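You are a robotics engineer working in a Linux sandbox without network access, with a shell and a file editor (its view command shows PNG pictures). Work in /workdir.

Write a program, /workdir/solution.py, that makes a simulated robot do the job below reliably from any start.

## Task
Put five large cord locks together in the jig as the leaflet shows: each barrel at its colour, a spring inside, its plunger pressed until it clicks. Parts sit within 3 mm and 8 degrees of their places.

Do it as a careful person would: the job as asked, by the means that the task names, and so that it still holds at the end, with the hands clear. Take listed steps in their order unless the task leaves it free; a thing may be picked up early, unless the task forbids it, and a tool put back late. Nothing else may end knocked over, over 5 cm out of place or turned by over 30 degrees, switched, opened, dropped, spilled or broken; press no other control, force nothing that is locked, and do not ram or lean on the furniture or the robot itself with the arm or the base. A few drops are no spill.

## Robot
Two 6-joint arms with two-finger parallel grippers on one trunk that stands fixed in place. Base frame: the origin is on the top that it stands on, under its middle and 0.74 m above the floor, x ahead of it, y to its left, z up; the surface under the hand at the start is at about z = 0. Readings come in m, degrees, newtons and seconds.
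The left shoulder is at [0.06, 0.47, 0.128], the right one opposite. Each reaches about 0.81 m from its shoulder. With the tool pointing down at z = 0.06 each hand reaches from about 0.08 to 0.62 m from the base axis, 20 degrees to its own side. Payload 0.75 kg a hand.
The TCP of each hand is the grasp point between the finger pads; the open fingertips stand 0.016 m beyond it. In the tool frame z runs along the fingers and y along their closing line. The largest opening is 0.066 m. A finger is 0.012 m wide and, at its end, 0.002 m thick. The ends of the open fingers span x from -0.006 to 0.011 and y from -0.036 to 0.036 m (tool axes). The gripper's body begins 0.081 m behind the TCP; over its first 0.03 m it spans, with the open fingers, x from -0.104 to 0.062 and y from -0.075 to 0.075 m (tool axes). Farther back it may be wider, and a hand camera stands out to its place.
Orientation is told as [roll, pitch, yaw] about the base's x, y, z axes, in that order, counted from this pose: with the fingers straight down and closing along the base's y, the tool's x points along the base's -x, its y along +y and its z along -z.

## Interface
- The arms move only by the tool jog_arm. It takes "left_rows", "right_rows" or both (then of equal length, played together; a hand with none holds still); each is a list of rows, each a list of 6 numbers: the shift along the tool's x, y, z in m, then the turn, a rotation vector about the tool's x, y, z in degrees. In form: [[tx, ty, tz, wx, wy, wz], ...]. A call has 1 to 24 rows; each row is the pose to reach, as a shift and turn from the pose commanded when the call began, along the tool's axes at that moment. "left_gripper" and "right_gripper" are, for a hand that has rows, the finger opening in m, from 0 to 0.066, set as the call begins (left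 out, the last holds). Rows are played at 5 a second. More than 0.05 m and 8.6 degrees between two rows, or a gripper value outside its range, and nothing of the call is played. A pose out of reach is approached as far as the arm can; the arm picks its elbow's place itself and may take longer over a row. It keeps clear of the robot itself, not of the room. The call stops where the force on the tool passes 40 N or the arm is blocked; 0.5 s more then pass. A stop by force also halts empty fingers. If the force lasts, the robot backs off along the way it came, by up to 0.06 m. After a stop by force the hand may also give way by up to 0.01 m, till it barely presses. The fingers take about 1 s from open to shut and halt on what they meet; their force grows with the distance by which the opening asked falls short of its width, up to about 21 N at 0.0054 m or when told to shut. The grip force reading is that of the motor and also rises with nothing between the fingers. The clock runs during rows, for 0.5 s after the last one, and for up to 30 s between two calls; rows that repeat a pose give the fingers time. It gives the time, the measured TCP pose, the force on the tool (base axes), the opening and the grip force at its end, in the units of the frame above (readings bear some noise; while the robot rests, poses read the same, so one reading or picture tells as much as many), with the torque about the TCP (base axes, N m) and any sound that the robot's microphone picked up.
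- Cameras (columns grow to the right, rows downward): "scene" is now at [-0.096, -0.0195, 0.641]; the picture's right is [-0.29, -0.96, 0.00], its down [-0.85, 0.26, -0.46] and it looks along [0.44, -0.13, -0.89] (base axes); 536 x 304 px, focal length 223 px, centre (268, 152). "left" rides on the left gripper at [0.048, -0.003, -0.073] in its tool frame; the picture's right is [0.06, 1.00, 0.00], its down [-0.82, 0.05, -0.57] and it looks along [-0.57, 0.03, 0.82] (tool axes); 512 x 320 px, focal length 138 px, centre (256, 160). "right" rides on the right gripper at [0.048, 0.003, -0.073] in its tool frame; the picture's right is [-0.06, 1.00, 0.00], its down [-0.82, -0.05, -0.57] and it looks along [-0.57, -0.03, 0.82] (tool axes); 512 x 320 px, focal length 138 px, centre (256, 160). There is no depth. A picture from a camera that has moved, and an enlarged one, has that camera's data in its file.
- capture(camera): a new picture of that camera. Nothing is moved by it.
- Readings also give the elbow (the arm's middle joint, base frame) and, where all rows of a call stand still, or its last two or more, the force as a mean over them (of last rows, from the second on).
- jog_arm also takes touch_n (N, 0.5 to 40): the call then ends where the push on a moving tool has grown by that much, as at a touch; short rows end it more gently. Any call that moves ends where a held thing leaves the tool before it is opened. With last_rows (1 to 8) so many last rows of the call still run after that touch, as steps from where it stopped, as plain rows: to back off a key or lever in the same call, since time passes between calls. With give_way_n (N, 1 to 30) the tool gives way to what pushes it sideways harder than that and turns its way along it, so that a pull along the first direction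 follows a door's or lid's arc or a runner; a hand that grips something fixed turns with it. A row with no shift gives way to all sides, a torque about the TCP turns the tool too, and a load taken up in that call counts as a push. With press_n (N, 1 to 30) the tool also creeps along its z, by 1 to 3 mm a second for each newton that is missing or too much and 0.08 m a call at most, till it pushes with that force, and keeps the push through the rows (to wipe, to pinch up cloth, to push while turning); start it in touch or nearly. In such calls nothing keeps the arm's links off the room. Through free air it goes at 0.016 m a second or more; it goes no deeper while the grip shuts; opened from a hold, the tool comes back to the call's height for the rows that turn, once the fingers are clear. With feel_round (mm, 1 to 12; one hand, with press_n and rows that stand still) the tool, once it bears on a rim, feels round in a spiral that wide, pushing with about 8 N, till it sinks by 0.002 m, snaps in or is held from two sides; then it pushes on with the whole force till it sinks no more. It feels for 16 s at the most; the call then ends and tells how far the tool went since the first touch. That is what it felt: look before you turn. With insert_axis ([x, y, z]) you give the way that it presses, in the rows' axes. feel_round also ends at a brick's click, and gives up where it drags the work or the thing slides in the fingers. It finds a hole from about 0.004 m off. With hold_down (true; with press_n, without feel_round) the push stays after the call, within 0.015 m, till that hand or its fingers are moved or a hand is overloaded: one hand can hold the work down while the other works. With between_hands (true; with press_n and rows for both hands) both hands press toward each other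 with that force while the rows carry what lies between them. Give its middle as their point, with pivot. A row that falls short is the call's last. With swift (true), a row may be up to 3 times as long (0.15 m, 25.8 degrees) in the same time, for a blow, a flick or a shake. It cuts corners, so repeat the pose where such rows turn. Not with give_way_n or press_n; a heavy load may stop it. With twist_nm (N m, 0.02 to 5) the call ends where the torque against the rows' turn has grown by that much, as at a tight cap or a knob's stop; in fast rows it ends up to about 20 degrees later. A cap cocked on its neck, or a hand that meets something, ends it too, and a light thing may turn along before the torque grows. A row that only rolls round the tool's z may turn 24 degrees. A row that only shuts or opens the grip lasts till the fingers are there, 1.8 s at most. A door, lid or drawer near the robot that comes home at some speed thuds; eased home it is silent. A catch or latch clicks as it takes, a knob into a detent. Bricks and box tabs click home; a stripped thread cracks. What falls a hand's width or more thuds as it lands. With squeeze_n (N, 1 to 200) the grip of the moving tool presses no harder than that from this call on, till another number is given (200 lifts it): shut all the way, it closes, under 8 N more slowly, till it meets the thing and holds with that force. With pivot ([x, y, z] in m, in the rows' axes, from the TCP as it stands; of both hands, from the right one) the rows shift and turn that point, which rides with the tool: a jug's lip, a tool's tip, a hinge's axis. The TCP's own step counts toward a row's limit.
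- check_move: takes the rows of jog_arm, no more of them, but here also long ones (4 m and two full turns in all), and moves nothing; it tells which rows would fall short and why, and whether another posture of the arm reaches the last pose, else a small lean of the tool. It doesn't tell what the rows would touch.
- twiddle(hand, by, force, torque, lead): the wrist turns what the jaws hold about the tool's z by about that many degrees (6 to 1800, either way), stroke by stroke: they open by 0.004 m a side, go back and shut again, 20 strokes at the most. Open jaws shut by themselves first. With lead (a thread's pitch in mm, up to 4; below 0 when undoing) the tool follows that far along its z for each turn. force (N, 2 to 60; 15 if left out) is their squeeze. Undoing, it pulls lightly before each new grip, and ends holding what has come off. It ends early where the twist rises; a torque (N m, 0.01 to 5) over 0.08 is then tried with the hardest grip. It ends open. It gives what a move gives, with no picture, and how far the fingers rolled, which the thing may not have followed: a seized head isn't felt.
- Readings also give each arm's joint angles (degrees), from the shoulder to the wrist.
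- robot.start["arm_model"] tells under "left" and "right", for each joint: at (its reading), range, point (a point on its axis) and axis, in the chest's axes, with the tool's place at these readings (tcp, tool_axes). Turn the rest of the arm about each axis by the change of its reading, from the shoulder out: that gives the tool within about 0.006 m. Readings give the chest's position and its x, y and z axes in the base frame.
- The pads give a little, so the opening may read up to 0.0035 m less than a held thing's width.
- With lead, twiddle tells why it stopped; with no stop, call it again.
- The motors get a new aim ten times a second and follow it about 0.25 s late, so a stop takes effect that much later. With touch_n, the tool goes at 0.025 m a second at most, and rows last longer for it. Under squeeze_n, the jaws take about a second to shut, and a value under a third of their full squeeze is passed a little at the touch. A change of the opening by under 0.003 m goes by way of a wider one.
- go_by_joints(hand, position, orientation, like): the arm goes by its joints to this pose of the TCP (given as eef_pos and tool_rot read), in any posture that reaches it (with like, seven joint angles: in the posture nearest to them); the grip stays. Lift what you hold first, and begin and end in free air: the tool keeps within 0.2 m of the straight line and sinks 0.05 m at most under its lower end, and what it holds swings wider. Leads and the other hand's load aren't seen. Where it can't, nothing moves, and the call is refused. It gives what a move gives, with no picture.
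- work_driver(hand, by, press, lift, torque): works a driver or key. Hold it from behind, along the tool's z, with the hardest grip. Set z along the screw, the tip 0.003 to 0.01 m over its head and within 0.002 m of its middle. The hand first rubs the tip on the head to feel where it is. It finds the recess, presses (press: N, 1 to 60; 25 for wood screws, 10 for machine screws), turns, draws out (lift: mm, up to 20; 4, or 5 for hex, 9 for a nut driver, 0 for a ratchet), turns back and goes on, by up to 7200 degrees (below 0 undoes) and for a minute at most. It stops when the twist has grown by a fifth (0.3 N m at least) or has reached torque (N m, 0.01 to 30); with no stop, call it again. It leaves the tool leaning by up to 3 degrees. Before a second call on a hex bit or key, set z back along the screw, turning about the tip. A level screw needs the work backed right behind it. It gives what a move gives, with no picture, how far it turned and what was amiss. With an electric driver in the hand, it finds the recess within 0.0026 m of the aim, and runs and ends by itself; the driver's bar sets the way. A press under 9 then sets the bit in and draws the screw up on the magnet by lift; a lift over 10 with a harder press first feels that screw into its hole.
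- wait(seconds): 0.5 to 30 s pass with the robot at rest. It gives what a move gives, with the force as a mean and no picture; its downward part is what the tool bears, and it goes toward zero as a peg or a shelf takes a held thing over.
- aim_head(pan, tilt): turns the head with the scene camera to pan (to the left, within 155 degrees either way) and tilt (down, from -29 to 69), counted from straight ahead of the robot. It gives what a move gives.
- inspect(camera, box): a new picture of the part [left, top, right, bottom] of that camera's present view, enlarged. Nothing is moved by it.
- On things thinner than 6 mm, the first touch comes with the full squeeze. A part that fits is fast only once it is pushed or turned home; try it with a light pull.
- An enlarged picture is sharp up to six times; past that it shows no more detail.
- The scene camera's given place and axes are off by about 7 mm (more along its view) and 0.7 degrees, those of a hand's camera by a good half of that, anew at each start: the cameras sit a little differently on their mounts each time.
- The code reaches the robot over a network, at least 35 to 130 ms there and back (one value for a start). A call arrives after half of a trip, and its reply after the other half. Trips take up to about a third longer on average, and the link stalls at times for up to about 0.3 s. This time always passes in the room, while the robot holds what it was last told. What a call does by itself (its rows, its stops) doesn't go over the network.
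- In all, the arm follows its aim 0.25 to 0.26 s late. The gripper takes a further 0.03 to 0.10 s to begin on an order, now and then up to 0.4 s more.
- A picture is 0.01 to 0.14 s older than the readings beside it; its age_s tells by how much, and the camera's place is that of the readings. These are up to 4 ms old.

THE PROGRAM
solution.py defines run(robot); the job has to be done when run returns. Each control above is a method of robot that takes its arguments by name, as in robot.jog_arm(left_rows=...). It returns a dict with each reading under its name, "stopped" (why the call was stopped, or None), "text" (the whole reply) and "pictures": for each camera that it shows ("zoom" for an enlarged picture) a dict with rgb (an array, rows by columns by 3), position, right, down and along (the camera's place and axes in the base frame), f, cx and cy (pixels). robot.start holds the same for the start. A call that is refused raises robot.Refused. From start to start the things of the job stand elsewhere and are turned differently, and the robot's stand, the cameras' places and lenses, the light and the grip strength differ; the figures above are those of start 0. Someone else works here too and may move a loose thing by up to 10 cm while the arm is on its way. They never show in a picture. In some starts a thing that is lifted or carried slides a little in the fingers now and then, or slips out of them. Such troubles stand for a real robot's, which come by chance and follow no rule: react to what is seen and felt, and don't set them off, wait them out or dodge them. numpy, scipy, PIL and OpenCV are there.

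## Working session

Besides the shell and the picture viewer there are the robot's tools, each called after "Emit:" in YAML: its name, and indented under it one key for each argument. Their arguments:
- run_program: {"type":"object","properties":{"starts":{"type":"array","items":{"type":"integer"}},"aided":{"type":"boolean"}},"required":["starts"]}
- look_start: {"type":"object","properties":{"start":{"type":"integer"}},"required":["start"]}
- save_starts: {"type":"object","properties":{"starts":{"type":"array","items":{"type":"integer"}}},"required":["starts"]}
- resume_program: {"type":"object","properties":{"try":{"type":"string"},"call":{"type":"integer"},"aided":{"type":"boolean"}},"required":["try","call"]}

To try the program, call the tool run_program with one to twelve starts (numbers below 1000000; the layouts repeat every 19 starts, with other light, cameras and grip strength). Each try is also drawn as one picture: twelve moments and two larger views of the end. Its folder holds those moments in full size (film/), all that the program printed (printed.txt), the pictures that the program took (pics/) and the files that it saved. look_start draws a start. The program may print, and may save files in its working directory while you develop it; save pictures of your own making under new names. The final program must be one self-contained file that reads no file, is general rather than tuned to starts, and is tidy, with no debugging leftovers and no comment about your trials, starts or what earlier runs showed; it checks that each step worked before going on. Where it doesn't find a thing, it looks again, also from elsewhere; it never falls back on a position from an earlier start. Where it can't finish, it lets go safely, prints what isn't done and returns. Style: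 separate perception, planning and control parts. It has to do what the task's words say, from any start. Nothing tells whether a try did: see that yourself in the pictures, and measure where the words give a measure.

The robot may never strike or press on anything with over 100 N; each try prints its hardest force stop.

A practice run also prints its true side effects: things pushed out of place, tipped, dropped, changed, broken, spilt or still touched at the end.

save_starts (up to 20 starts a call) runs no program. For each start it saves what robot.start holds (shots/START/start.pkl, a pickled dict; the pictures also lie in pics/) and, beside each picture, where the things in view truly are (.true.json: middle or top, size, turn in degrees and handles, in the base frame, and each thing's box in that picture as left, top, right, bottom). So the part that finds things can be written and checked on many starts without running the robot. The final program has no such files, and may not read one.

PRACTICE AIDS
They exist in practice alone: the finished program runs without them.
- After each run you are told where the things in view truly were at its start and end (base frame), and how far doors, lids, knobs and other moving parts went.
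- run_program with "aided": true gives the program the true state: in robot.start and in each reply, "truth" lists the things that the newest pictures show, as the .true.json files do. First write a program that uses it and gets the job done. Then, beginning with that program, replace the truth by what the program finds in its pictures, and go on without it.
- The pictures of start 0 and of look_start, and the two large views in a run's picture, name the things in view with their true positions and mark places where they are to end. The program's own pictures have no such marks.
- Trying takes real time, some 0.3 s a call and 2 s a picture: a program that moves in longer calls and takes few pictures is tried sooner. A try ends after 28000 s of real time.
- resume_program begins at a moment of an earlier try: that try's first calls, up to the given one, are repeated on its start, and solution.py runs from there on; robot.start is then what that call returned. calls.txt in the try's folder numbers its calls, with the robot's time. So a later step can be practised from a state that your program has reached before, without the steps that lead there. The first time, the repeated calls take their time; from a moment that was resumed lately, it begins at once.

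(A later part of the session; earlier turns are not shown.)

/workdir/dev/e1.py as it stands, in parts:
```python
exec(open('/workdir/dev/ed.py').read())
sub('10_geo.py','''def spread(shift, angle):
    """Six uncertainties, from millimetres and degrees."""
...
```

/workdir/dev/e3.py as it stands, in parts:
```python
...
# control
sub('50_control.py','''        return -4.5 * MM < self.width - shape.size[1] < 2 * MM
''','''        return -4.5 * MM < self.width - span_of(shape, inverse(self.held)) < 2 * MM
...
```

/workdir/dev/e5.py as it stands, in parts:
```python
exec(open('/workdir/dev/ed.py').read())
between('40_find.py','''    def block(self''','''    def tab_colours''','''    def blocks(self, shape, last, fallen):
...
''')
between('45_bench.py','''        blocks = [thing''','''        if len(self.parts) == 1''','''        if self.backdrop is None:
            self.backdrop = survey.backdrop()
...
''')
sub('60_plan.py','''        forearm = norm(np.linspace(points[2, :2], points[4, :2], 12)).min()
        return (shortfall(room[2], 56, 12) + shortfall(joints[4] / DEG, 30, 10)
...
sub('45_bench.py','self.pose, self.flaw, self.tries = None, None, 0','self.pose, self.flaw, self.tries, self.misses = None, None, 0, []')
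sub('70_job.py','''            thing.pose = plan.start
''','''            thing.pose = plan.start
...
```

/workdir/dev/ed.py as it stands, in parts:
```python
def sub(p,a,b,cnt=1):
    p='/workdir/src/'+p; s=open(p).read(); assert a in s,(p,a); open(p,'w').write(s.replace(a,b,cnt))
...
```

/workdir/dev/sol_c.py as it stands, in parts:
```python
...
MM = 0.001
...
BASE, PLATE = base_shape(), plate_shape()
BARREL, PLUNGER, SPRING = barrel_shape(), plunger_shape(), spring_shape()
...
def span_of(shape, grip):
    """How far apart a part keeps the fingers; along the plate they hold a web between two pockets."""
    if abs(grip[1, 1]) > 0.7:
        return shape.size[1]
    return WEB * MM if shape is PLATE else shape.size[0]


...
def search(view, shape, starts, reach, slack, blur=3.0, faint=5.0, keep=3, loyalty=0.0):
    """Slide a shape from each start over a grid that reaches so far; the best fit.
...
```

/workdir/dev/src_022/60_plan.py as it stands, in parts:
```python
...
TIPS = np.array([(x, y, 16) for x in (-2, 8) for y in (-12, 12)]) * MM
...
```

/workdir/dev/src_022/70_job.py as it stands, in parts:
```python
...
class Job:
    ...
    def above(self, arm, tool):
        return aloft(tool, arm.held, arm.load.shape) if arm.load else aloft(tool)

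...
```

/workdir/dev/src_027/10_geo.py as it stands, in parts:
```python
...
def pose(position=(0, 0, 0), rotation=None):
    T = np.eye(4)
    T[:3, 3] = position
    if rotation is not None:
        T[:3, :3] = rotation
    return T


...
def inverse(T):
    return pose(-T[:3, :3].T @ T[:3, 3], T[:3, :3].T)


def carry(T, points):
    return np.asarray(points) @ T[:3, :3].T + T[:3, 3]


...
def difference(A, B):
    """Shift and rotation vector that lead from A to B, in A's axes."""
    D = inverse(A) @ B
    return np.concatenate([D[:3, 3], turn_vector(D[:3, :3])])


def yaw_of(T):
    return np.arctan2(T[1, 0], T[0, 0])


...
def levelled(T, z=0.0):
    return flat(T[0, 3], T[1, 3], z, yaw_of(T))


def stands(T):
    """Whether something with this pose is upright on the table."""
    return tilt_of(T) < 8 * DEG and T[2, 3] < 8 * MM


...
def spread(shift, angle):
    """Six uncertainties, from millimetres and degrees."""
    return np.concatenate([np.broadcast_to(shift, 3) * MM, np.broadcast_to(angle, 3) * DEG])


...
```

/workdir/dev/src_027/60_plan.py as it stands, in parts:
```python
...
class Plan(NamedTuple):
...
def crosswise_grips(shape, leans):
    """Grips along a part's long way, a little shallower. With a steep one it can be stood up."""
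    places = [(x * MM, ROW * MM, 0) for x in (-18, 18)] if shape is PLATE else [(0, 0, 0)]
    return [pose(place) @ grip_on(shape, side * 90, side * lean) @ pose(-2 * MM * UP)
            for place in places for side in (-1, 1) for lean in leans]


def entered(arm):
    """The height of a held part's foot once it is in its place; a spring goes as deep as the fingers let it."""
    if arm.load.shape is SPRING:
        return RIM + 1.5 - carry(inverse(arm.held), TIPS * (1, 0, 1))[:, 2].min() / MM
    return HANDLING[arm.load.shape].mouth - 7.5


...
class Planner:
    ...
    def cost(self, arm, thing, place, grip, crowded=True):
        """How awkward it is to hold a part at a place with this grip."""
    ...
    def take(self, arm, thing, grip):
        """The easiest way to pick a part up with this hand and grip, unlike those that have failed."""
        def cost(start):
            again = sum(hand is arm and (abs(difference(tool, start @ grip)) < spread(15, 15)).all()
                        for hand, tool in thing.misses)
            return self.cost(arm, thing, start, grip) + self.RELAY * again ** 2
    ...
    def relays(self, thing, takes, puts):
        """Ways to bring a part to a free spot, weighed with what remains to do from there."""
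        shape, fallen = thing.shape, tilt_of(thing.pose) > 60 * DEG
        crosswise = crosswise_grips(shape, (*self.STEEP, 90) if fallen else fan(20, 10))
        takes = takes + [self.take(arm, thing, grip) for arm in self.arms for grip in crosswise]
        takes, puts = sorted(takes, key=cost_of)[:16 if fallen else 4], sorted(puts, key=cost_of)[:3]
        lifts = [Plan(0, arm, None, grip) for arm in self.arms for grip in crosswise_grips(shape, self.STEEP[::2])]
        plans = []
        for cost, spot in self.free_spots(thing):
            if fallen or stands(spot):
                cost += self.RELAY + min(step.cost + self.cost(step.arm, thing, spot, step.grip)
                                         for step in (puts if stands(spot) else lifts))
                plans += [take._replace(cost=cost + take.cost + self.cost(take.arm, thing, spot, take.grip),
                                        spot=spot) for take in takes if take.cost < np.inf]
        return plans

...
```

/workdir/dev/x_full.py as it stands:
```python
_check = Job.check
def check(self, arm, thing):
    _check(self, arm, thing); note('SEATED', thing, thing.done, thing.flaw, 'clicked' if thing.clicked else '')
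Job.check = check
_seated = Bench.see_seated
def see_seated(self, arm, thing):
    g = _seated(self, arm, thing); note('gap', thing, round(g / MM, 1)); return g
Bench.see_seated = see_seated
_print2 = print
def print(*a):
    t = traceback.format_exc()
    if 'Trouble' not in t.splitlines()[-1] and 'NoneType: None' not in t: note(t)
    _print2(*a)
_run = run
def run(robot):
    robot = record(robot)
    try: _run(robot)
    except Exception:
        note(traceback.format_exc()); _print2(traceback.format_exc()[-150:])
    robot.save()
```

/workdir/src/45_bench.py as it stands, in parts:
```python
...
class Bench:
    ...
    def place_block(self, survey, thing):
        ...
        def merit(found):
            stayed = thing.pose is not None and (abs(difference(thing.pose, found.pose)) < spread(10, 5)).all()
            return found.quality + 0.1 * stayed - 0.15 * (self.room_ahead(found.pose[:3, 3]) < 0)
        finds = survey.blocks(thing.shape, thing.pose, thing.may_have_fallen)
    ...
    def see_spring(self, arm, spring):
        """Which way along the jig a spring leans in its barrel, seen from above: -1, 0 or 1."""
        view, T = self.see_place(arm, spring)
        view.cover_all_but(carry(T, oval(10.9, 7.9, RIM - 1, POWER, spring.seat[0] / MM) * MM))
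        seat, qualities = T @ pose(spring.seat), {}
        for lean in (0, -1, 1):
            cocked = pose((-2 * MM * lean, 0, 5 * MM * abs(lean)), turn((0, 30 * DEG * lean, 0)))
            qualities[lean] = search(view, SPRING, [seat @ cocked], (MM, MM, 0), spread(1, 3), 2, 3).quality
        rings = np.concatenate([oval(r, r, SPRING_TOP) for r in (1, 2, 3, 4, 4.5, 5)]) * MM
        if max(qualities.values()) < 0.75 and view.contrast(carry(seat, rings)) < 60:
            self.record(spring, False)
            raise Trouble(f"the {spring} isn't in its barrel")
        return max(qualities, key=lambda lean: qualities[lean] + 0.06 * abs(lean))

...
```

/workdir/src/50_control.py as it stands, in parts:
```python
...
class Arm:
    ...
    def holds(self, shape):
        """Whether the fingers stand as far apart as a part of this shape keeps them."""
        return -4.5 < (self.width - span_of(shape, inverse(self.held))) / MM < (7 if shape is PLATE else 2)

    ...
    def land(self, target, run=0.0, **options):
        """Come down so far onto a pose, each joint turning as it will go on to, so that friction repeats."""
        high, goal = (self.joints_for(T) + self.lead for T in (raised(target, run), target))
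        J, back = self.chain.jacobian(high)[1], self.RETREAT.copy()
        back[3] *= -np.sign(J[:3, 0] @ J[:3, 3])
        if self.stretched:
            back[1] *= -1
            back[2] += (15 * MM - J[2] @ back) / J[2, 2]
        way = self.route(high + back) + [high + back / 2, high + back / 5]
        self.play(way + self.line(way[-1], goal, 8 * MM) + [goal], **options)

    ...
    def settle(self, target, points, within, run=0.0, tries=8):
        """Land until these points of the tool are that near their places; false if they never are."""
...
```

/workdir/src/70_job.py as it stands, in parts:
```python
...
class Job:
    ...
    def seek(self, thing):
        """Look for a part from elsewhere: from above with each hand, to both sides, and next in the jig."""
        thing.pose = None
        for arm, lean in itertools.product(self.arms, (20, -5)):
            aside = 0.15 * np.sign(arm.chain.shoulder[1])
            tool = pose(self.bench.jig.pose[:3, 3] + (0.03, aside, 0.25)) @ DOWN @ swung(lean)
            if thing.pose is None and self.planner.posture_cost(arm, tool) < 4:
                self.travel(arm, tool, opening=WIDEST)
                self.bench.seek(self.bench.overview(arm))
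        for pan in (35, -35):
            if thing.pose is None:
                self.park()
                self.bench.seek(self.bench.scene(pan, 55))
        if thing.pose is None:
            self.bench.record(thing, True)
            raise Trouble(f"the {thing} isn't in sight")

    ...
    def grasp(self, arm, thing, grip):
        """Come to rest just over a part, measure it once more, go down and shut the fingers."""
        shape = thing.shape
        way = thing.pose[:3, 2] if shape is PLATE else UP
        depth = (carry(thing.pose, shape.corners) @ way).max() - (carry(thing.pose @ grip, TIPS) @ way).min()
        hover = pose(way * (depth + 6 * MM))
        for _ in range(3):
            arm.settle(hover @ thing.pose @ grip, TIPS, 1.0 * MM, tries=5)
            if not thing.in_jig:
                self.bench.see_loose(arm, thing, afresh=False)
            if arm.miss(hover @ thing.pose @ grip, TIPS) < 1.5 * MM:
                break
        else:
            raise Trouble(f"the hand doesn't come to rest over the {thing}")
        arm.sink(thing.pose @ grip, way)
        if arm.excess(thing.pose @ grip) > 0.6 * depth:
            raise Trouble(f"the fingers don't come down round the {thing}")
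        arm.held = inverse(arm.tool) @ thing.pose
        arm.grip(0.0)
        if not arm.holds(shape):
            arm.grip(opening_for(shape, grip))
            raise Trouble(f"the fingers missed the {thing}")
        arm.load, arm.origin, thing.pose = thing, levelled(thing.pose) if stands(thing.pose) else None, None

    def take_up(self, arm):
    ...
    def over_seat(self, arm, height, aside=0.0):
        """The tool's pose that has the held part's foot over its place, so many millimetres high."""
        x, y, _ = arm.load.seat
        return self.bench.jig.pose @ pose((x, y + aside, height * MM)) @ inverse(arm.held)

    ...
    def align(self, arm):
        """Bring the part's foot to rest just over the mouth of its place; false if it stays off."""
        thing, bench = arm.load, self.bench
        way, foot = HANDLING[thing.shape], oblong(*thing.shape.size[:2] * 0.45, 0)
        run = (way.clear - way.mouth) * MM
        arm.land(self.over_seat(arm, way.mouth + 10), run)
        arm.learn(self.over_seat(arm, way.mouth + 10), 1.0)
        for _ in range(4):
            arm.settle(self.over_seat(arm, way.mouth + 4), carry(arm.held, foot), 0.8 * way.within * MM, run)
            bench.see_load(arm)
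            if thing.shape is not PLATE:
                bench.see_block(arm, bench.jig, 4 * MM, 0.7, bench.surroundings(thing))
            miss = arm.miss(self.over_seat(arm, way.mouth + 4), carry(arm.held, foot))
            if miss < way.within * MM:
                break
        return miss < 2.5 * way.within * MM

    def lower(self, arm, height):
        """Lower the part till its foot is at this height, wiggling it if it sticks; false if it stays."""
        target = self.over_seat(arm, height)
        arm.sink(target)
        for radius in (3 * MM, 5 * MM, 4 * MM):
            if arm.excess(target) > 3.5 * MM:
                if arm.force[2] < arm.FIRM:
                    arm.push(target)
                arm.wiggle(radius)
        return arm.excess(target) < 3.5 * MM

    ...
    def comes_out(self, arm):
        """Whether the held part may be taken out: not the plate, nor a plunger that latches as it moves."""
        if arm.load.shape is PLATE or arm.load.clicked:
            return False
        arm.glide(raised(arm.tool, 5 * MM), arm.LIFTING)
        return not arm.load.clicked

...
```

```bash
cd /workdir; python3 - <<'E'
exec(open('dev/ed.py').read())
sub('45_bench.py',"""            stayed = thing.pose is not None and (abs(difference(thing.pose, found.pose)) < spread(10, 5)).all()
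""","""            stayed = thing.pose is not None and alike(thing.pose, found.pose, spread(10, 5))
""")
sub('10_geo.py',"""def yaw_of(T):""","""def alike(A, B, slack):
    return (abs(difference(A, B)) < slack).all()


def yaw_of(T):""")
sub('60_plan.py',"""(abs(difference(tool, start @ grip)) < spread(15, 15)).all()""","""alike(tool, start @ grip, spread(15, 15))""")
sub('45_bench.py',"""            qualities[lean] = search(view, SPRING, [seat @ cocked], (MM, MM, 0), spread(1, 3), 2, 3).quality
""","""            found = search(view, SPRING, [seat @ cocked], (MM, MM, 0), spread(1, 3), 2, 3)
            qualities[lean] = found.quality
""")
sub('50_control.py',"""        return -4.5 < (self.width - span_of(shape, inverse(self.held))) / MM < (7 if shape is PLATE else 2)""",
"""        spare = self.width - span_of(shape, inverse(self.held))
        return -4.5 * MM < spare < (7 if shape is PLATE else 2) * MM""")
sub('50_control.py',"Come down so far onto a pose, each joint turning as it will go on to, so that friction repeats.","Come down so far onto a pose. Each joint turns as it will go on to, so friction repeats.")
sub('60_plan.py',"The height of a held part's foot once it is in its place; a spring goes as deep as the fingers let it.","The height of a held part's foot once it has entered; for a spring, as low as the fingers go.")
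sub('60_plan.py',"""        lifts = [Plan(0, arm, None, grip) for arm in self.arms for grip in crosswise_grips(shape, self.STEEP[::2])]
""","""        steep = crosswise_grips(shape, self.STEEP[::2])
        lifts = [Plan(0, arm, None, grip) for arm in self.arms for grip in steep]
""")
sub('60_plan.py',"""                plans += [take._replace(cost=cost + take.cost + self.cost(take.arm, thing, spot, take.grip),
                                        spot=spot) for take in takes if take.cost < np.inf]
""","""                plans += [Plan(cost + so_far + self.cost(arm, thing, spot, grip), arm, start, grip, spot)
                          for so_far, arm, start, grip, _ in takes if so_far < np.inf]
""")
sub('70_job.py',"Look for a part from elsewhere: from above with each hand, to both sides, and next in the jig.","Look for a part from above with each hand and to both sides; failing that, in the jig next.")
sub('70_job.py',"""        depth = (carry(thing.pose, shape.corners) @ way).max() - (carry(thing.pose @ grip, TIPS) @ way).min()
""","""        top = (carry(thing.pose, shape.corners) @ way).max()
        depth = top - (carry(thing.pose @ grip, TIPS) @ way).min()
""")
sub('70_job.py',"""        arm.load, arm.origin, thing.pose = thing, levelled(thing.pose) if stands(thing.pose) else None, None
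""","""        arm.origin = levelled(thing.pose) if stands(thing.pose) else None
        arm.load, thing.pose = thing, None
""")
sub('70_job.py',"""            arm.settle(self.over_seat(arm, way.mouth + 4), carry(arm.held, foot), 0.8 * way.within * MM, run)
""","""            hover = self.over_seat(arm, way.mouth + 4)
            arm.settle(hover, carry(arm.held, foot), 0.8 * way.within * MM, run)
""")
sub('70_job.py',"Lower the part till its foot is at this height, wiggling it if it sticks; false if it stays.","Lower the part's foot to this height, wiggling it if it sticks; false if it stays above.")
sub('70_job.py',"Whether the held part may be taken out: not the plate, nor a plunger that latches as it moves.","Whether the held part may be taken out: not the plate, nor a plunger that has latched.")
E
dev/build.sh; awk 'length>105{print FILENAME": "FNR": "length}' src/*.py; sed -n 1,60p dev/fake.py | head -40; cat dev/x_prov.py
```

```text
# runs solution.py against a kinematic stand-in without pictures, only to catch slips of the pen up to the first picture
import sys,pickle,glob,cv2,numpy as np
start,calls,fits,notes=pickle.load(open('/workdir/runs/019_start3/log.pkl','rb'))
G={'__name__':'sol'}; exec(open('/workdir/solution.py').read(),G)
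tiles=[c for c in calls if c[0]=='inspect']; last=[c[2] for c in calls if c[0]=='go_by_joints'][1]
class R:
    class Refused(Exception): pass
    def __init__(s): s.start=start; s.i=0; s.n=0
    def __getattr__(s,n):
        def call(**k):
            s.n+=1
            if s.n>120: raise SystemExit('end')
            if n=='inspect':
                r=dict(tiles[s.i%12 if k['camera']=='scene' else 12][2]); s.i+=k['camera']=='scene'
                r['pictures']={c:{**p,'rgb':cv2.imdecode(p['rgb'],1)} for c,p in r['pictures'].items()}; return r
            return dict(last,pictures={})
        return call
G['Recorder'].save=lambda s:None
try: G['run'](R())
finally:
    for c,t in G['NOTES']:
        if 'Traceback' in t: print(t)
# provoking hooks: every recovery path once
import collections
COUNT = collections.Counter()
def idx(job, t): return job.bench.parts.index(t) if t is not None and int(abs(job.robot.start['left_eef_pos'][0]) * 1e4) % 3 == 0 else -1
def mode(job): return int(abs(job.robot.start['left_eef_pos'][0]) * 1e4) % 2
_check3 = Job.check
def check(self, arm, thing):
    _check3(self, arm, thing); i = idx(self, thing); COUNT['c', i] += 1
    if COUNT['c', i] <= {0: 3, 4: 2}.get(i, 0):
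        note('FORCED FLAW', thing); 
        if thing.done: self.bench.see_seated(arm, thing)
        thing.done, thing.flaw = False, True
Job.check = check
_press = Job.press
def press(self, arm):
    i = idx(self, arm.load); COUNT['p', i] += 1
    if COUNT['p', i] <= {11: 1, 13: 2}.get(i, 0):
        note('NO PRESS', arm.load); arm.sink(self.over_seat(arm, 40)); return
    _press(self, arm)
Job.press = press
_over = Job.over_seat
def over_seat(self, arm, height, aside=0.0):
    i = idx(self, arm.load)
    if i not in (7, 9) or arm.load.tries > 0: return _over(self, arm, height, aside)
    x, y, _ = arm.load.seat; s = 1 if i == 7 else -1
    return self.bench.jig.pose @ pose((x - s * 2 * MM, y, (height + 1) * MM), turn((0, s * 16 * DEG, 0))) @ inverse(arm.held)
Job.over_seat = over_seat
_fetch = Job.fetch
def fetch(self, thing):
    global BLIND
    i = idx(self, thing); BLIND = i == 12
    if thing.tries == 1 and i in (3, 8, 12, 14):
        was = thing.pose; thing.pose = None; note('HIDDEN', thing)
        self.seek(thing); note('FOUND', thing, (thing.pose[:2, 3] - was[:2, 3]) / MM)
    _fetch(self, thing)
Job.fetch = fetch
_seek = Bench.seek
def seek(self, view):
    if view.joints is None or not BLIND: _seek(self, view)
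    note('SEEK', 'scene' if view.joints is None else 'hand', [str(p) for p in self.parts if not p.in_jig and p.pose is None])
Bench.seek = seek
```

```bash
cd /workdir; python3 - <<'E'
exec(open('dev/ed.py').read())
sub('70_job.py',"nor a plunger that has latched.","nor a plunger that clicks as it rises.")
E
dev/build.sh dev/rec.py dev/x_full.py; python3 dev/fake.py 2>&1 | tail -5 | cut -c1-200; rm -rf dev/src_028; cp -r src dev/src_028
```

```text
Again: the base isn't where it was.
Again: the base isn't where it was.
Again: the base isn't where it was.
Again: the base isn't where it was.
end
```

Emit:
run_program:
  starts: [119,120,121,122,123,124,125,126,137,140,142,143]

```text
start 119: the program ran to its end; ended at 1162 s after 622 calls; force stops 0; side effects: none; picture: runs/028_start119/film.png
truly, at the start (base frame, m): jig base middle [0.34, 0.055, 0.019], turned -90.0 degrees; nest plate middle [0.148, 0.063, 0.007], turned -86.0 degrees; red lock barrel middle [0.254, 0.278, 0.016], turned -177.0 degrees; yellow lock barrel middle [0.221, 0.145, 0.016], turned 16.0 degrees; large coil spring middle [0.414, 0.117, 0.008], turned 11.0 degrees; green lock barrel middle [0.208, 0.35, 0.016], turned -131.0 degrees; blue lock barrel middle [0.44, 0.182, 0.016], turned -64.0 degrees; large coil spring middle [0.449, 0.022, 0.008], turned 78.0 degrees; white lock barrel middle [0.33, 0.299, 0.016], turned 0.0 degrees; large coil spring middle [0.463, -0.045, 0.008], turned -72.0 degrees; red lock plunger middle [0.377, -0.126, 0.016], turned -54.0 degrees; yellow lock plunger middle [0.32, -0.215, 0.016], turned 155.0 degrees; green lock plunger middle [0.205, -0.141, 0.016], turned -119.0 degrees; blue lock plunger middle [0.136, -0.215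, 0.016], turned 81.0 degrees; white lock plunger middle [0.211, -0.088, 0.016], turned 5.0 degrees; leaflet middle [0.605, 0.096, 0.133], turned -90.0 degrees
truly, at the end (base frame, m): jig base middle [0.34, 0.055, 0.019], turned -90.0 degrees; nest plate middle [0.338, 0.055, 0.025], turned -90.0 degrees; red lock barrel middle [0.34, 0.127, 0.034], turned -90.0 degrees; yellow lock barrel middle [0.34, 0.09, 0.034], turned -90.0 degrees; large coil spring middle [0.34, 0.09, 0.028], turned -75.0 degrees; green lock barrel middle [0.341, 0.055, 0.034], turned -90.0 degrees; blue lock barrel middle [0.341, 0.019, 0.034], turned -90.0 degrees; large coil spring middle [0.341, 0.019, 0.028], turned 56.0 degrees; white lock barrel middle [0.341, -0.017, 0.034], turned 90.0 degrees; large coil spring middle [0.341, -0.017, 0.028], turned -2.0 degrees; red lock plunger middle [0.34, 0.127, 0.051], turned -90.0 degrees; yellow lock plunger middle [0.34, 0.09, 0.051], turned 90.0 degrees; green lock plunger middle [0.341, 0.055, 0.051], turned 89.0 degrees; blue lock plunger middle [0.341, 0.019, 0.051], turned -90.0 degrees; white lock plunger middle [0.341, -0.017, 0.051], turned -90.0 degrees; large gear middle [0.27, -0.55, 0.018], turned -90.0 degrees
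Again: the green barrel doesn't enter its place.
All five locks are put together.

start 120: the program ran to its end; ended at 1216 s after 641 calls; force stops 0; side effects: none; picture: runs/028_start120/film.png
truly, at the start (base frame, m): jig base middle [0.34, -0.045, 0.019], turned -90.0 degrees; nest plate middle [0.101, -0.119, 0.007], turned 96.0 degrees; red lock barrel middle [0.418, 0.268, 0.016], turned -61.0 degrees; large coil spring middle [0.408, 0.079, 0.008], turned 90.0 degrees; yellow lock barrel middle [0.279, 0.185, 0.016], turned 86.0 degrees; green lock barrel middle [0.219, 0.249, 0.016], turned -95.0 degrees; large coil spring middle [0.423, -0.008, 0.008], turned 11.0 degrees; blue lock barrel middle [0.469, 0.164, 0.016], turned 71.0 degrees; white lock barrel middle [0.266, 0.128, 0.016], turned -172.0 degrees; large coil spring middle [0.426, -0.046, 0.008], turned 167.0 degrees; red lock plunger middle [0.428, -0.26, 0.016], turned 20.0 degrees; yellow lock plunger middle [0.446, -0.208, 0.016], turned 17.0 degrees; green lock plunger middle [0.313, -0.217, 0.016], turned -6.0 degrees; blue lock plunger middle [0.172, -0.299, 0.016], turned -37.0 degrees; white lock plunger middle [0.253, -0.292, 0.016], turned -85.0 degrees; leaflet middle [0.609, -0.045, 0.133], turned -90.0 degrees
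truly, at the end (base frame, m): jig base middle [0.34, -0.045, 0.019], turned -90.0 degrees; nest plate middle [0.338, -0.045, 0.025], turned -90.0 degrees; red lock barrel middle [0.341, 0.028, 0.034], turned -90.0 degrees; yellow lock barrel middle [0.341, -0.009, 0.034], turned -90.0 degrees; green lock barrel middle [0.341, -0.044, 0.034], turned 90.0 degrees; large coil spring middle [0.341, -0.008, 0.028], turned 31.0 degrees; blue lock barrel middle [0.341, -0.08, 0.034], turned 90.0 degrees; white lock barrel middle [0.341, -0.116, 0.034], turned 90.0 degrees; red lock plunger middle [0.341, 0.028, 0.051], turned 89.0 degrees; yellow lock plunger middle [0.341, -0.009, 0.051], turned 90.0 degrees; green lock plunger middle [0.341, -0.044, 0.051], turned -90.0 degrees; blue lock plunger middle [0.341, -0.08, 0.051], turned 90.0 degrees; white lock plunger middle [0.341, -0.116, 0.051], turned 89.0 degrees; idler gear middle [0.33, -0.565, 0.005], turned -90.0 degrees; large gear middle [0.27, -0.65, 0.018], turned -90.0 degrees; spindle gear middle [0.375, -0.65, 0.038], turned -90.0 degrees
All five locks are put together.

start 121: the program ran to its end; ended at 968 s after 543 calls; force stops 0; side effects: none; picture: runs/028_start121/film.png
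truly, at the start (base frame, m): jig base middle [0.34, 0.155, 0.019], turned -90.0 degrees; nest plate middle [0.093, 0.182, 0.007], turned -84.0 degrees; red lock barrel middle [0.287, 0.455, 0.016], turned -99.0 degrees; yellow lock barrel middle [0.268, 0.307, 0.016], turned -168.0 degrees; large coil spring middle [0.414, 0.245, 0.008], turned 112.0 degrees; green lock barrel middle [0.202, 0.293, 0.016], turned -46.0 degrees; large coil spring middle [0.451, 0.188, 0.008], turned 132.0 degrees; blue lock barrel middle [0.382, 0.419, 0.016], turned -63.0 degrees; white lock barrel middle [0.294, 0.364, 0.016], turned -107.0 degrees; large coil spring middle [0.41, 0.05, 0.008], turned 163.0 degrees; red lock plunger middle [0.454, 0.004, 0.016], turned -164.0 degrees; yellow lock plunger middle [0.288, -0.175, 0.016], turned -14.0 degrees; green lock plunger middle [0.146, -0.014, 0.016], turned 152.0 degrees; blue lock plunger middle [0.291, -0.007, 0.016], turned 18.0 degrees; white lock plunger middle [0.333, -0.082, 0.016], turned -109.0 degrees; leaflet middle [0.609, 0.155, 0.133], turned -90.0 degrees
truly, at the end (base frame, m): jig base middle [0.34, 0.155, 0.019], turned -90.0 degrees; nest plate middle [0.338, 0.155, 0.025], turned -90.0 degrees; red lock barrel middle [0.341, 0.227, 0.034], turned 90.0 degrees; yellow lock barrel middle [0.341, 0.19, 0.034], turned 90.0 degrees; large coil spring middle [0.341, 0.19, 0.028], turned 0.0 degrees; green lock barrel middle [0.341, 0.155, 0.034], turned -90.0 degrees; large coil spring middle [0.341, 0.118, 0.028], turned -8.0 degrees; blue lock barrel middle [0.341, 0.118, 0.034], turned -90.0 degrees; white lock barrel middle [0.341, 0.084, 0.034], turned -90.0 degrees; large coil spring middle [0.341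, 0.083, 0.028], turned 176.0 degrees; red lock plunger middle [0.341, 0.227, 0.051], turned -91.0 degrees; yellow lock plunger middle [0.341, 0.19, 0.051], turned -90.0 degrees; green lock plunger middle [0.341, 0.155, 0.051], turned 90.0 degrees; blue lock plunger middle [0.341, 0.118, 0.051], turned 90.0 degrees; white lock plunger middle [0.341, 0.084, 0.051], turned -90.0 degrees; large gear middle [0.27, -0.45, 0.018], turned -90.0 degrees
All five locks are put together.

start 122: the program ran to its end; ended at 986 s after 530 calls; force stops 0; side effects: none; picture: runs/028_start122/film.png
truly, at the start (base frame, m): jig base middle [0.29, -0.045, 0.019], turned -90.0 degrees; nest plate middle [0.121, -0.04, 0.007], turned -72.0 degrees; red lock barrel middle [0.309, 0.356, 0.016], turned -52.0 degrees; large coil spring middle [0.384, 0.083, 0.008], turned 13.0 degrees; yellow lock barrel middle [0.242, 0.247, 0.016], turned -160.0 degrees; large coil spring middle [0.377, 0.027, 0.008], turned 41.0 degrees; green lock barrel middle [0.106, 0.204, 0.016], turned 82.0 degrees; large coil spring middle [0.387, -0.117, 0.008], turned -75.0 degrees; blue lock barrel middle [0.411, 0.184, 0.016], turned -114.0 degrees; large coil spring middle [0.356, -0.01, 0.008], turned -159.0 degrees; white lock barrel middle [0.339, 0.184, 0.016], turned 149.0 degrees; large coil spring middle [0.372, -0.15, 0.008], turned 129.0 degrees; red lock plunger middle [0.343, -0.203, 0.016], turned -179.0 degrees; yellow lock plunger middle [0.127, -0.203, 0.016], turned -174.0 degrees; green lock plunger middle [0.214, -0.156, 0.016], turned 32.0 degrees; blue lock plunger middle [0.17, -0.241, 0.016], turned -89.0 degrees
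truly, at the end (base frame, m): jig base middle [0.29, -0.045, 0.019], turned -90.0 degrees; nest plate middle [0.288, -0.045, 0.025], turned -90.0 degrees; red lock barrel middle [0.29, 0.028, 0.034], turned 90.0 degrees; large coil spring middle [0.29, 0.028, 0.028], turned 176.0 degrees; yellow lock barrel middle [0.29, -0.008, 0.034], turned -91.0 degrees; large coil spring middle [0.29, -0.008, 0.028], turned -62.0 degrees; green lock barrel middle [0.29, -0.044, 0.034], turned -91.0 degrees; large coil spring middle [0.29, -0.08, 0.028], turned 93.0 degrees; blue lock barrel middle [0.29, -0.08, 0.034], turned 90.0 degrees; large coil spring middle [0.29, -0.044, 0.028], turned 62.0 degrees; white lock barrel middle [0.29, -0.117, 0.034], turned 89.0 degrees; large coil spring middle [0.29, -0.116, 0.028], turned -31.0 degrees; red lock plunger middle [0.29, 0.028, 0.051], turned 90.0 degrees; yellow lock plunger middle [0.29, -0.008, 0.051], turned 89.0 degrees; green lock plunger middle [0.29, -0.044, 0.051], turned -90.0 degrees; blue lock plunger middle [0.29, -0.08, 0.051], turned 90.0 degrees
All five locks are put together.

start 123: the program ran to its end; ended at 1099 s after 588 calls; force stops 0; side effects: none; picture: runs/028_start123/film.png
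truly, at the start (base frame, m): jig base middle [0.29, 0.105, 0.019], turned -90.0 degrees; nest plate middle [0.139, 0.122, 0.007], turned 62.0 degrees; red lock barrel middle [0.254, 0.374, 0.016], turned -4.0 degrees; large coil spring middle [0.307, 0.283, 0.008], turned -147.0 degrees; yellow lock barrel middle [0.182, 0.38, 0.016], turned -58.0 degrees; large coil spring middle [0.374, 0.181, 0.008], turned 10.0 degrees; green lock barrel middle [0.12, 0.292, 0.016], turned 140.0 degrees; large coil spring middle [0.367, 0.081, 0.008], turned 128.0 degrees; blue lock barrel middle [0.416, 0.326, 0.016], turned -75.0 degrees; white lock barrel middle [0.396, 0.22, 0.016], turned -83.0 degrees; red lock plunger middle [0.397, -0.116, 0.016], turned -52.0 degrees; yellow lock plunger middle [0.415, -0.184, 0.016], turned -114.0 degrees; green lock plunger middle [0.29, -0.057, 0.016], turned 20.0 degrees; blue lock plunger middle [0.195, -0.055, 0.016], turned 14.0 degrees; white lock plunger middle [0.276, -0.152, 0.016], turned -177.0 degrees; leaflet middle [0.555, 0.105, 0.133], turned -90.0 degrees
truly, at the end (base frame, m): jig base middle [0.29, 0.105, 0.019], turned -90.0 degrees; nest plate middle [0.288, 0.105, 0.025], turned -90.0 degrees; red lock barrel middle [0.29, 0.176, 0.034], turned -90.0 degrees; yellow lock barrel middle [0.29, 0.14, 0.034], turned -90.0 degrees; green lock barrel middle [0.29, 0.105, 0.034], turned 90.0 degrees; blue lock barrel middle [0.29, 0.068, 0.034], turned 90.0 degrees; white lock barrel middle [0.291, 0.033, 0.034], turned -89.0 degrees; red lock plunger middle [0.29, 0.176, 0.051], turned -90.0 degrees; yellow lock plunger middle [0.29, 0.14, 0.051], turned -90.0 degrees; green lock plunger middle [0.29, 0.105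, 0.051], turned 89.0 degrees; blue lock plunger middle [0.29, 0.068, 0.051], turned 90.0 degrees; white lock plunger middle [0.291, 0.033, 0.051], turned 89.0 degrees; large gear middle [0.22, -0.5, 0.018], turned -90.0 degrees; spindle gear middle [0.325, -0.5, 0.038], turned -90.0 degrees; idler gear middle [0.28, -0.415, 0.005], turned -90.0 degrees; thumb nut middle [0.39, -0.415, 0.008], turned -90.0 degrees
All five locks are put together.

start 124: the program ran to its end; ended at 1074 s after 542 calls; force stops 0; side effects: none; picture: runs/028_start124/film.png
truly, at the start (base frame, m): jig base middle [0.33, 0.053, 0.019], turned 83.0 degrees; nest plate middle [0.169, -0.004, 0.007], turned 51.0 degrees; red lock barrel middle [0.306, 0.349, 0.016], turned -103.0 degrees; large coil spring middle [0.475, 0.221, 0.008], turned 112.0 degrees; yellow lock barrel middle [0.208, 0.181, 0.016], turned 121.0 degrees; large coil spring middle [0.412, 0.004, 0.008], turned 164.0 degrees; green lock barrel middle [0.134, 0.195, 0.016], turned 105.0 degrees; large coil spring middle [0.435, 0.036, 0.008], turned 55.0 degrees; blue lock barrel middle [0.442, 0.162, 0.016], turned 23.0 degrees; large coil spring middle [0.453, 0.005, 0.008], turned -8.0 degrees; white lock barrel middle [0.355, 0.213, 0.016], turned -153.0 degrees; red lock plunger middle [0.46, -0.045, 0.016], turned -167.0 degrees; yellow lock plunger middle [0.398, -0.251, 0.016], turned -57.0 degrees; green lock plunger middle [0.307, -0.174, 0.016], turned -32.0 degrees; blue lock plunger middle [0.191, -0.24, 0.016], turned -134.0 degrees; white lock plunger middle [0.371, -0.15, 0.016], turned 130.0 degrees
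truly, at the end (base frame, m): jig base middle [0.33, 0.053, 0.019], turned 83.0 degrees; nest plate middle [0.333, 0.053, 0.025], turned 83.0 degrees; red lock barrel middle [0.322, -0.018, 0.034], turned 84.0 degrees; large coil spring middle [0.339, 0.125, 0.028], turned 8.0 degrees; yellow lock barrel middle [0.326, 0.018, 0.034], turned -97.0 degrees; large coil spring middle [0.323, -0.018, 0.028], turned -148.0 degrees; green lock barrel middle [0.331, 0.054, 0.034], turned -97.0 degrees; large coil spring middle [0.335, 0.089, 0.028], turned 51.0 degrees; blue lock barrel middle [0.335, 0.089, 0.034], turned -98.0 degrees; large coil spring middle [0.326, 0.018, 0.028], turned -54.0 degrees; white lock barrel middle [0.339, 0.125, 0.034], turned -97.0 degrees; red lock plunger middle [0.322, -0.018, 0.051], turned -97.0 degrees; yellow lock plunger middle [0.326, 0.018, 0.051], turned 82.0 degrees; green lock plunger middle [0.331, 0.054, 0.051], turned 83.0 degrees; blue lock plunger middle [0.335, 0.089, 0.051], turned 82.0 degrees; white lock plunger middle [0.339, 0.125, 0.051], turned -96.0 degrees
All five locks are put together.

start 125: the program ran to its end; ended at 943 s after 519 calls; force stops 0; side effects: none; picture: runs/028_start125/film.png
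truly, at the start (base frame, m): jig base middle [0.34, 0.055, 0.019], turned -90.0 degrees; nest plate middle [0.191, 0.016, 0.007], turned -56.0 degrees; red lock barrel middle [0.318, 0.224, 0.016], turned -2.0 degrees; large coil spring middle [0.423, 0.217, 0.008], turned 162.0 degrees; yellow lock barrel middle [0.183, 0.181, 0.016], turned 61.0 degrees; large coil spring middle [0.406, 0.127, 0.008], turned 122.0 degrees; green lock barrel middle [0.209, 0.346, 0.016], turned 33.0 degrees; blue lock barrel middle [0.369, 0.324, 0.016], turned -118.0 degrees; white lock barrel middle [0.238, 0.275, 0.016], turned -148.0 degrees; large coil spring middle [0.418, 0.075, 0.008], turned -11.0 degrees; red lock plunger middle [0.472, -0.21, 0.016], turned 157.0 degrees; yellow lock plunger middle [0.363, -0.244, 0.016], turned -82.0 degrees; green lock plunger middle [0.313, -0.188, 0.016], turned -103.0 degrees; blue lock plunger middle [0.19, -0.163, 0.016], turned 131.0 degrees; white lock plunger middle [0.328, -0.116, 0.016], turned -106.0 degrees; leaflet middle [0.598, 0.082, 0.133], turned -91.0 degrees
truly, at the end (base frame, m): jig base middle [0.34, 0.055, 0.019], turned -90.0 degrees; nest plate middle [0.338, 0.055, 0.025], turned -90.0 degrees; red lock barrel middle [0.34, 0.127, 0.034], turned -90.0 degrees; yellow lock barrel middle [0.34, 0.091, 0.034], turned 89.0 degrees; green lock barrel middle [0.341, 0.056, 0.034], turned 90.0 degrees; blue lock barrel middle [0.34, 0.019, 0.034], turned 94.0 degrees; white lock barrel middle [0.341, -0.017, 0.034], turned -91.0 degrees; red lock plunger middle [0.34, 0.127, 0.051], turned -90.0 degrees; yellow lock plunger middle [0.34, 0.091, 0.051], turned -90.0 degrees; green lock plunger middle [0.341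, 0.056, 0.051], turned 90.0 degrees; blue lock plunger middle [0.34, 0.019, 0.051], turned -89.0 degrees; white lock plunger middle [0.341, -0.017, 0.051], turned 89.0 degrees; large gear middle [0.27, -0.55, 0.018], turned -90.0 degrees; idler gear middle [0.33, -0.465, 0.005], turned -90.0 degrees; spindle gear middle [0.375, -0.55, 0.038], turned -90.0 degrees; thumb nut middle [0.44, -0.465, 0.008], turned -90.0 degrees
All five locks are put together.

start 126: the program ran to its end; ended at 1005 s after 573 calls; force stops 0; side effects: none; picture: runs/028_start126/film.png
truly, at the start (base frame, m): jig base middle [0.34, 0.255, 0.019], turned -90.0 degrees; nest plate middle [0.122, 0.173, 0.007], turned -128.0 degrees; red lock barrel middle [0.326, 0.515, 0.016], turned -66.0 degrees; large coil spring middle [0.472, 0.33, 0.008], turned -142.0 degrees; yellow lock barrel middle [0.194, 0.343, 0.016], turned -72.0 degrees; large coil spring middle [0.449, 0.368, 0.008], turned -13.0 degrees; green lock barrel middle [0.239, 0.481, 0.016], turned -30.0 degrees; large coil spring middle [0.415, 0.249, 0.008], turned 124.0 degrees; blue lock barrel middle [0.425, 0.428, 0.016], turned 80.0 degrees; large coil spring middle [0.458, 0.249, 0.008], turned 152.0 degrees; white lock barrel middle [0.32, 0.423, 0.016], turned -32.0 degrees; large coil spring middle [0.469, 0.207, 0.008], turned 150.0 degrees; red lock plunger middle [0.396, 0.012, 0.016], turned -52.0 degrees; yellow lock plunger middle [0.306, 0.039, 0.016], turned -34.0 degrees; green lock plunger middle [0.262, 0.214, 0.016], turned 142.0 degrees; blue lock plunger middle [0.145, -0.039, 0.016], turned 179.0 degrees
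truly, at the end (base frame, m): jig base middle [0.34, 0.255, 0.019], turned -90.0 degrees; nest plate middle [0.338, 0.255, 0.025], turned -90.0 degrees; red lock barrel middle [0.341, 0.327, 0.034], turned -93.0 degrees; large coil spring middle [0.341, 0.29, 0.028], turned -84.0 degrees; yellow lock barrel middle [0.341, 0.291, 0.034], turned -89.0 degrees; large coil spring middle [0.341, 0.327, 0.028], turned -157.0 degrees; green lock barrel middle [0.341, 0.254, 0.034], turned -91.0 degrees; large coil spring middle [0.341, 0.219, 0.028], turned 60.0 degrees; blue lock barrel middle [0.341, 0.219, 0.034], turned -90.0 degrees; large coil spring middle [0.341, 0.254, 0.028], turned 22.0 degrees; white lock barrel middle [0.341, 0.182, 0.034], turned -89.0 degrees; large coil spring middle [0.341, 0.183, 0.028], turned 60.0 degrees; red lock plunger middle [0.341, 0.327, 0.051], turned 91.0 degrees; yellow lock plunger middle [0.341, 0.291, 0.051], turned -90.0 degrees; green lock plunger middle [0.341, 0.254, 0.051], turned 89.0 degrees; blue lock plunger middle [0.341, 0.219, 0.051], turned 90.0 degrees
Again: the spring for the white lock isn't where it was.
All five locks are put together.

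start 137: the program ran to its end; ended at 1000 s after 529 calls; force stops 0; side effects: none; picture: runs/028_start137/film.png
truly, at the start (base frame, m): jig base middle [0.24, -0.045, 0.019], turned -90.0 degrees; nest plate middle [0.137, -0.099, 0.007], turned -102.0 degrees; red lock barrel middle [0.229, 0.183, 0.016], turned 80.0 degrees; large coil spring middle [0.365, 0.08, 0.008], turned -39.0 degrees; yellow lock barrel middle [0.128, 0.067, 0.016], turned 54.0 degrees; large coil spring middle [0.307, 0.07, 0.008], turned -167.0 degrees; green lock barrel middle [0.196, 0.126, 0.016], turned -130.0 degrees; large coil spring middle [0.35, -0.05, 0.008], turned -110.0 degrees; blue lock barrel middle [0.309, 0.141, 0.016], turned -26.0 degrees; large coil spring middle [0.296, -0.227, 0.008], turned 46.0 degrees; white lock barrel middle [0.261, 0.131, 0.016], turned 153.0 degrees; large coil spring middle [0.377, -0.102, 0.008], turned -28.0 degrees; red lock plunger middle [0.183, -0.304, 0.016], turned 106.0 degrees; yellow lock plunger middle [0.297, -0.36, 0.016], turned -14.0 degrees; green lock plunger middle [0.021, -0.289, 0.016], turned -48.0 degrees; blue lock plunger middle [0.163, -0.25, 0.016], turned 128.0 degrees
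truly, at the end (base frame, m): jig base middle [0.24, -0.045, 0.019], turned -90.0 degrees; nest plate middle [0.238, -0.045, 0.025], turned -90.0 degrees; red lock barrel middle [0.24, 0.027, 0.034], turned -89.0 degrees; large coil spring middle [0.24, 0.028, 0.028], turned 74.0 degrees; yellow lock barrel middle [0.241, -0.008, 0.034], turned -90.0 degrees; large coil spring middle [0.241, -0.008, 0.028], turned 30.0 degrees; green lock barrel middle [0.241, -0.044, 0.034], turned 90.0 degrees; large coil spring middle [0.241, -0.044, 0.028], turned 28.0 degrees; blue lock barrel middle [0.241, -0.081, 0.034], turned -90.0 degrees; large coil spring middle [0.24, -0.117, 0.028], turned -43.0 degrees; white lock barrel middle [0.241, -0.117, 0.034], turned 89.0 degrees; red lock plunger middle [0.24, 0.027, 0.051], turned -90.0 degrees; yellow lock plunger middle [0.241, -0.008, 0.051], turned -90.0 degrees; green lock plunger middle [0.241, -0.044, 0.051], turned 90.0 degrees; blue lock plunger middle [0.241, -0.081, 0.051], turned 89.0 degrees; white lock plunger middle [0.241, -0.117, 0.051], turned 90.0 degrees
All five locks are put together.

start 140: the program ran to its end; ended at 1240 s after 666 calls; force stops 0; side effects: none; picture: runs/028_start140/film.png
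truly, at the start (base frame, m): jig base middle [0.34, 0.155, 0.019], turned -90.0 degrees; nest plate middle [0.093, 0.182, 0.007], turned -84.0 degrees; red lock barrel middle [0.287, 0.455, 0.016], turned -99.0 degrees; large coil spring middle [0.446, 0.254, 0.008], turned 56.0 degrees; yellow lock barrel middle [0.268, 0.307, 0.016], turned -168.0 degrees; large coil spring middle [0.414, 0.245, 0.008], turned 112.0 degrees; green lock barrel middle [0.202, 0.293, 0.016], turned -46.0 degrees; large coil spring middle [0.451, 0.188, 0.008], turned 132.0 degrees; blue lock barrel middle [0.382, 0.419, 0.016], turned -63.0 degrees; large coil spring middle [0.48, 0.236, 0.008], turned 148.0 degrees; white lock barrel middle [0.294, 0.364, 0.016], turned -107.0 degrees; large coil spring middle [0.41, 0.05, 0.008], turned 163.0 degrees; red lock plunger middle [0.454, 0.004, 0.016], turned -164.0 degrees; yellow lock plunger middle [0.288, -0.175, 0.016], turned -14.0 degrees; green lock plunger middle [0.146, -0.014, 0.016], turned 152.0 degrees; blue lock plunger middle [0.291, -0.007, 0.016], turned 18.0 degrees
truly, at the end (base frame, m): jig base middle [0.34, 0.155, 0.019], turned -90.0 degrees; nest plate middle [0.338, 0.155, 0.025], turned -90.0 degrees; red lock barrel middle [0.34, 0.227, 0.034], turned 90.0 degrees; large coil spring middle [0.34, 0.227, 0.028], turned -109.0 degrees; yellow lock barrel middle [0.34, 0.191, 0.034], turned 91.0 degrees; large coil spring middle [0.34, 0.19, 0.028], turned 16.0 degrees; green lock barrel middle [0.34, 0.155, 0.034], turned -90.0 degrees; large coil spring middle [0.341, 0.119, 0.028], turned -116.0 degrees; blue lock barrel middle [0.341, 0.119, 0.034], turned -90.0 degrees; large coil spring middle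 [0.34, 0.155, 0.028], turned -133.0 degrees; white lock barrel middle [0.341, 0.084, 0.034], turned -90.0 degrees; large coil spring middle [0.341, 0.084, 0.028], turned 106.0 degrees; red lock plunger middle [0.34, 0.227, 0.051], turned -91.0 degrees; yellow lock plunger middle [0.34, 0.191, 0.051], turned -89.0 degrees; green lock plunger middle [0.34, 0.155, 0.051], turned 91.0 degrees; blue lock plunger middle [0.341, 0.119, 0.051], turned 91.0 degrees
Again: the red barrel isn't where it was.
All five locks are put together.

start 142: the program ran to its end; ended at 1268 s after 644 calls; force stops 0; side effects: none; picture: runs/028_start142/film.png
truly, at the start (base frame, m): jig base middle [0.29, 0.105, 0.019], turned -90.0 degrees; nest plate middle [0.139, 0.122, 0.007], turned 62.0 degrees; red lock barrel middle [0.254, 0.374, 0.016], turned -4.0 degrees; large coil spring middle [0.307, 0.283, 0.008], turned -147.0 degrees; yellow lock barrel middle [0.182, 0.38, 0.016], turned -58.0 degrees; large coil spring middle [0.374, 0.181, 0.008], turned 10.0 degrees; green lock barrel middle [0.12, 0.292, 0.016], turned 140.0 degrees; large coil spring middle [0.367, 0.081, 0.008], turned 128.0 degrees; blue lock barrel middle [0.416, 0.326, 0.016], turned -75.0 degrees; large coil spring middle [0.396, 0.129, 0.008], turned -15.0 degrees; white lock barrel middle [0.396, 0.22, 0.016], turned -83.0 degrees; large coil spring middle [0.379, -0.001, 0.008], turned 19.0 degrees; red lock plunger middle [0.397, -0.116, 0.016], turned -52.0 degrees; yellow lock plunger middle [0.415, -0.184, 0.016], turned -114.0 degrees; green lock plunger middle [0.29, -0.057, 0.016], turned 20.0 degrees; blue lock plunger middle [0.195, -0.055, 0.016], turned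 14.0 degrees
truly, at the end (base frame, m): jig base middle [0.29, 0.105, 0.019], turned -90.0 degrees; nest plate middle [0.288, 0.105, 0.025], turned -90.0 degrees; red lock barrel middle [0.291, 0.177, 0.034], turned 90.0 degrees; yellow lock barrel middle [0.291, 0.141, 0.034], turned -90.0 degrees; large coil spring middle [0.291, 0.069, 0.028], turned -15.0 degrees; blue lock barrel middle [0.29, 0.069, 0.034], turned -90.0 degrees; white lock barrel middle [0.291, 0.034, 0.034], turned 90.0 degrees; large coil spring middle [0.291, 0.034, 0.028], turned 72.0 degrees; red lock plunger middle [0.291, 0.177, 0.051], turned -89.0 degrees; yellow lock plunger middle [0.291, 0.141, 0.051], turned -90.0 degrees; green lock plunger middle [0.29, 0.105, 0.051], turned 89.0 degrees; blue lock plunger middle [0.29, 0.069, 0.051], turned 90.0 degrees; white lock plunger middle [0.291, 0.034, 0.051], turned 90.0 degrees; large gear middle [0.22, -0.5, 0.018], turned -90.0 degrees; spindle gear middle [0.325, -0.5, 0.038], turned -90.0 degrees; idler gear middle [0.28, -0.415, 0.005], turned -90.0 degrees
Again: stopped in row 10 (left hand): the held thing left the tool; the commanded pose is now the measured one
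All five locks are put together.

start 143: the program ran to its end; ended at 1223 s after 642 calls; force stops 0; side effects: none; picture: runs/028_start143/film.png
truly, at the start (base frame, m): jig base middle [0.33, 0.053, 0.019], turned 83.0 degrees; nest plate middle [0.169, -0.004, 0.007], turned 51.0 degrees; red lock barrel middle [0.306, 0.349, 0.016], turned -103.0 degrees; yellow lock barrel middle [0.208, 0.181, 0.016], turned 121.0 degrees; large coil spring middle [0.412, 0.004, 0.008], turned 164.0 degrees; green lock barrel middle [0.134, 0.195, 0.016], turned 105.0 degrees; blue lock barrel middle [0.442, 0.162, 0.016], turned 23.0 degrees; white lock barrel middle [0.355, 0.213, 0.016], turned -153.0 degrees; red lock plunger middle [0.46, -0.045, 0.016], turned -167.0 degrees; yellow lock plunger middle [0.398, -0.251, 0.016], turned -57.0 degrees; green lock plunger middle [0.307, -0.174, 0.016], turned -32.0 degrees; blue lock plunger middle [0.191, -0.24, 0.016], turned -134.0 degrees; white lock plunger middle [0.371, -0.15, 0.016], turned 130.0 degrees; leaflet middle [0.616, 0.076, 0.133], turned -90.0 degrees
truly, at the end (base frame, m): jig base middle [0.33, 0.053, 0.019], turned 83.0 degrees; nest plate middle [0.333, 0.053, 0.025], turned 83.0 degrees; red lock barrel middle [0.322, -0.018, 0.034], turned 83.0 degrees; yellow lock barrel middle [0.326, 0.018, 0.034], turned -97.0 degrees; large coil spring middle [0.322, -0.018, 0.028], turned -158.0 degrees; green lock barrel middle [0.331, 0.054, 0.034], turned -97.0 degrees; blue lock barrel middle [0.335, 0.09, 0.034], turned -97.0 degrees; white lock barrel middle [0.339, 0.125, 0.034], turned -97.0 degrees; red lock plunger middle [0.322, -0.018, 0.051], turned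 -97.0 degrees; yellow lock plunger middle [0.326, 0.018, 0.051], turned 84.0 degrees; green lock plunger middle [0.331, 0.054, 0.051], turned 84.0 degrees; blue lock plunger middle [0.335, 0.09, 0.051], turned 83.0 degrees; white lock plunger middle [0.339, 0.125, 0.051], turned 83.0 degrees; large gear middle [0.27, -0.55, 0.018], turned -90.0 degrees; idler gear middle [0.33, -0.465, 0.005], turned -90.0 degrees; spindle gear middle [0.375, -0.55, 0.038], turned -90.0 degrees
Again: the white barrel isn't where it was.
All five locks are put together.
```

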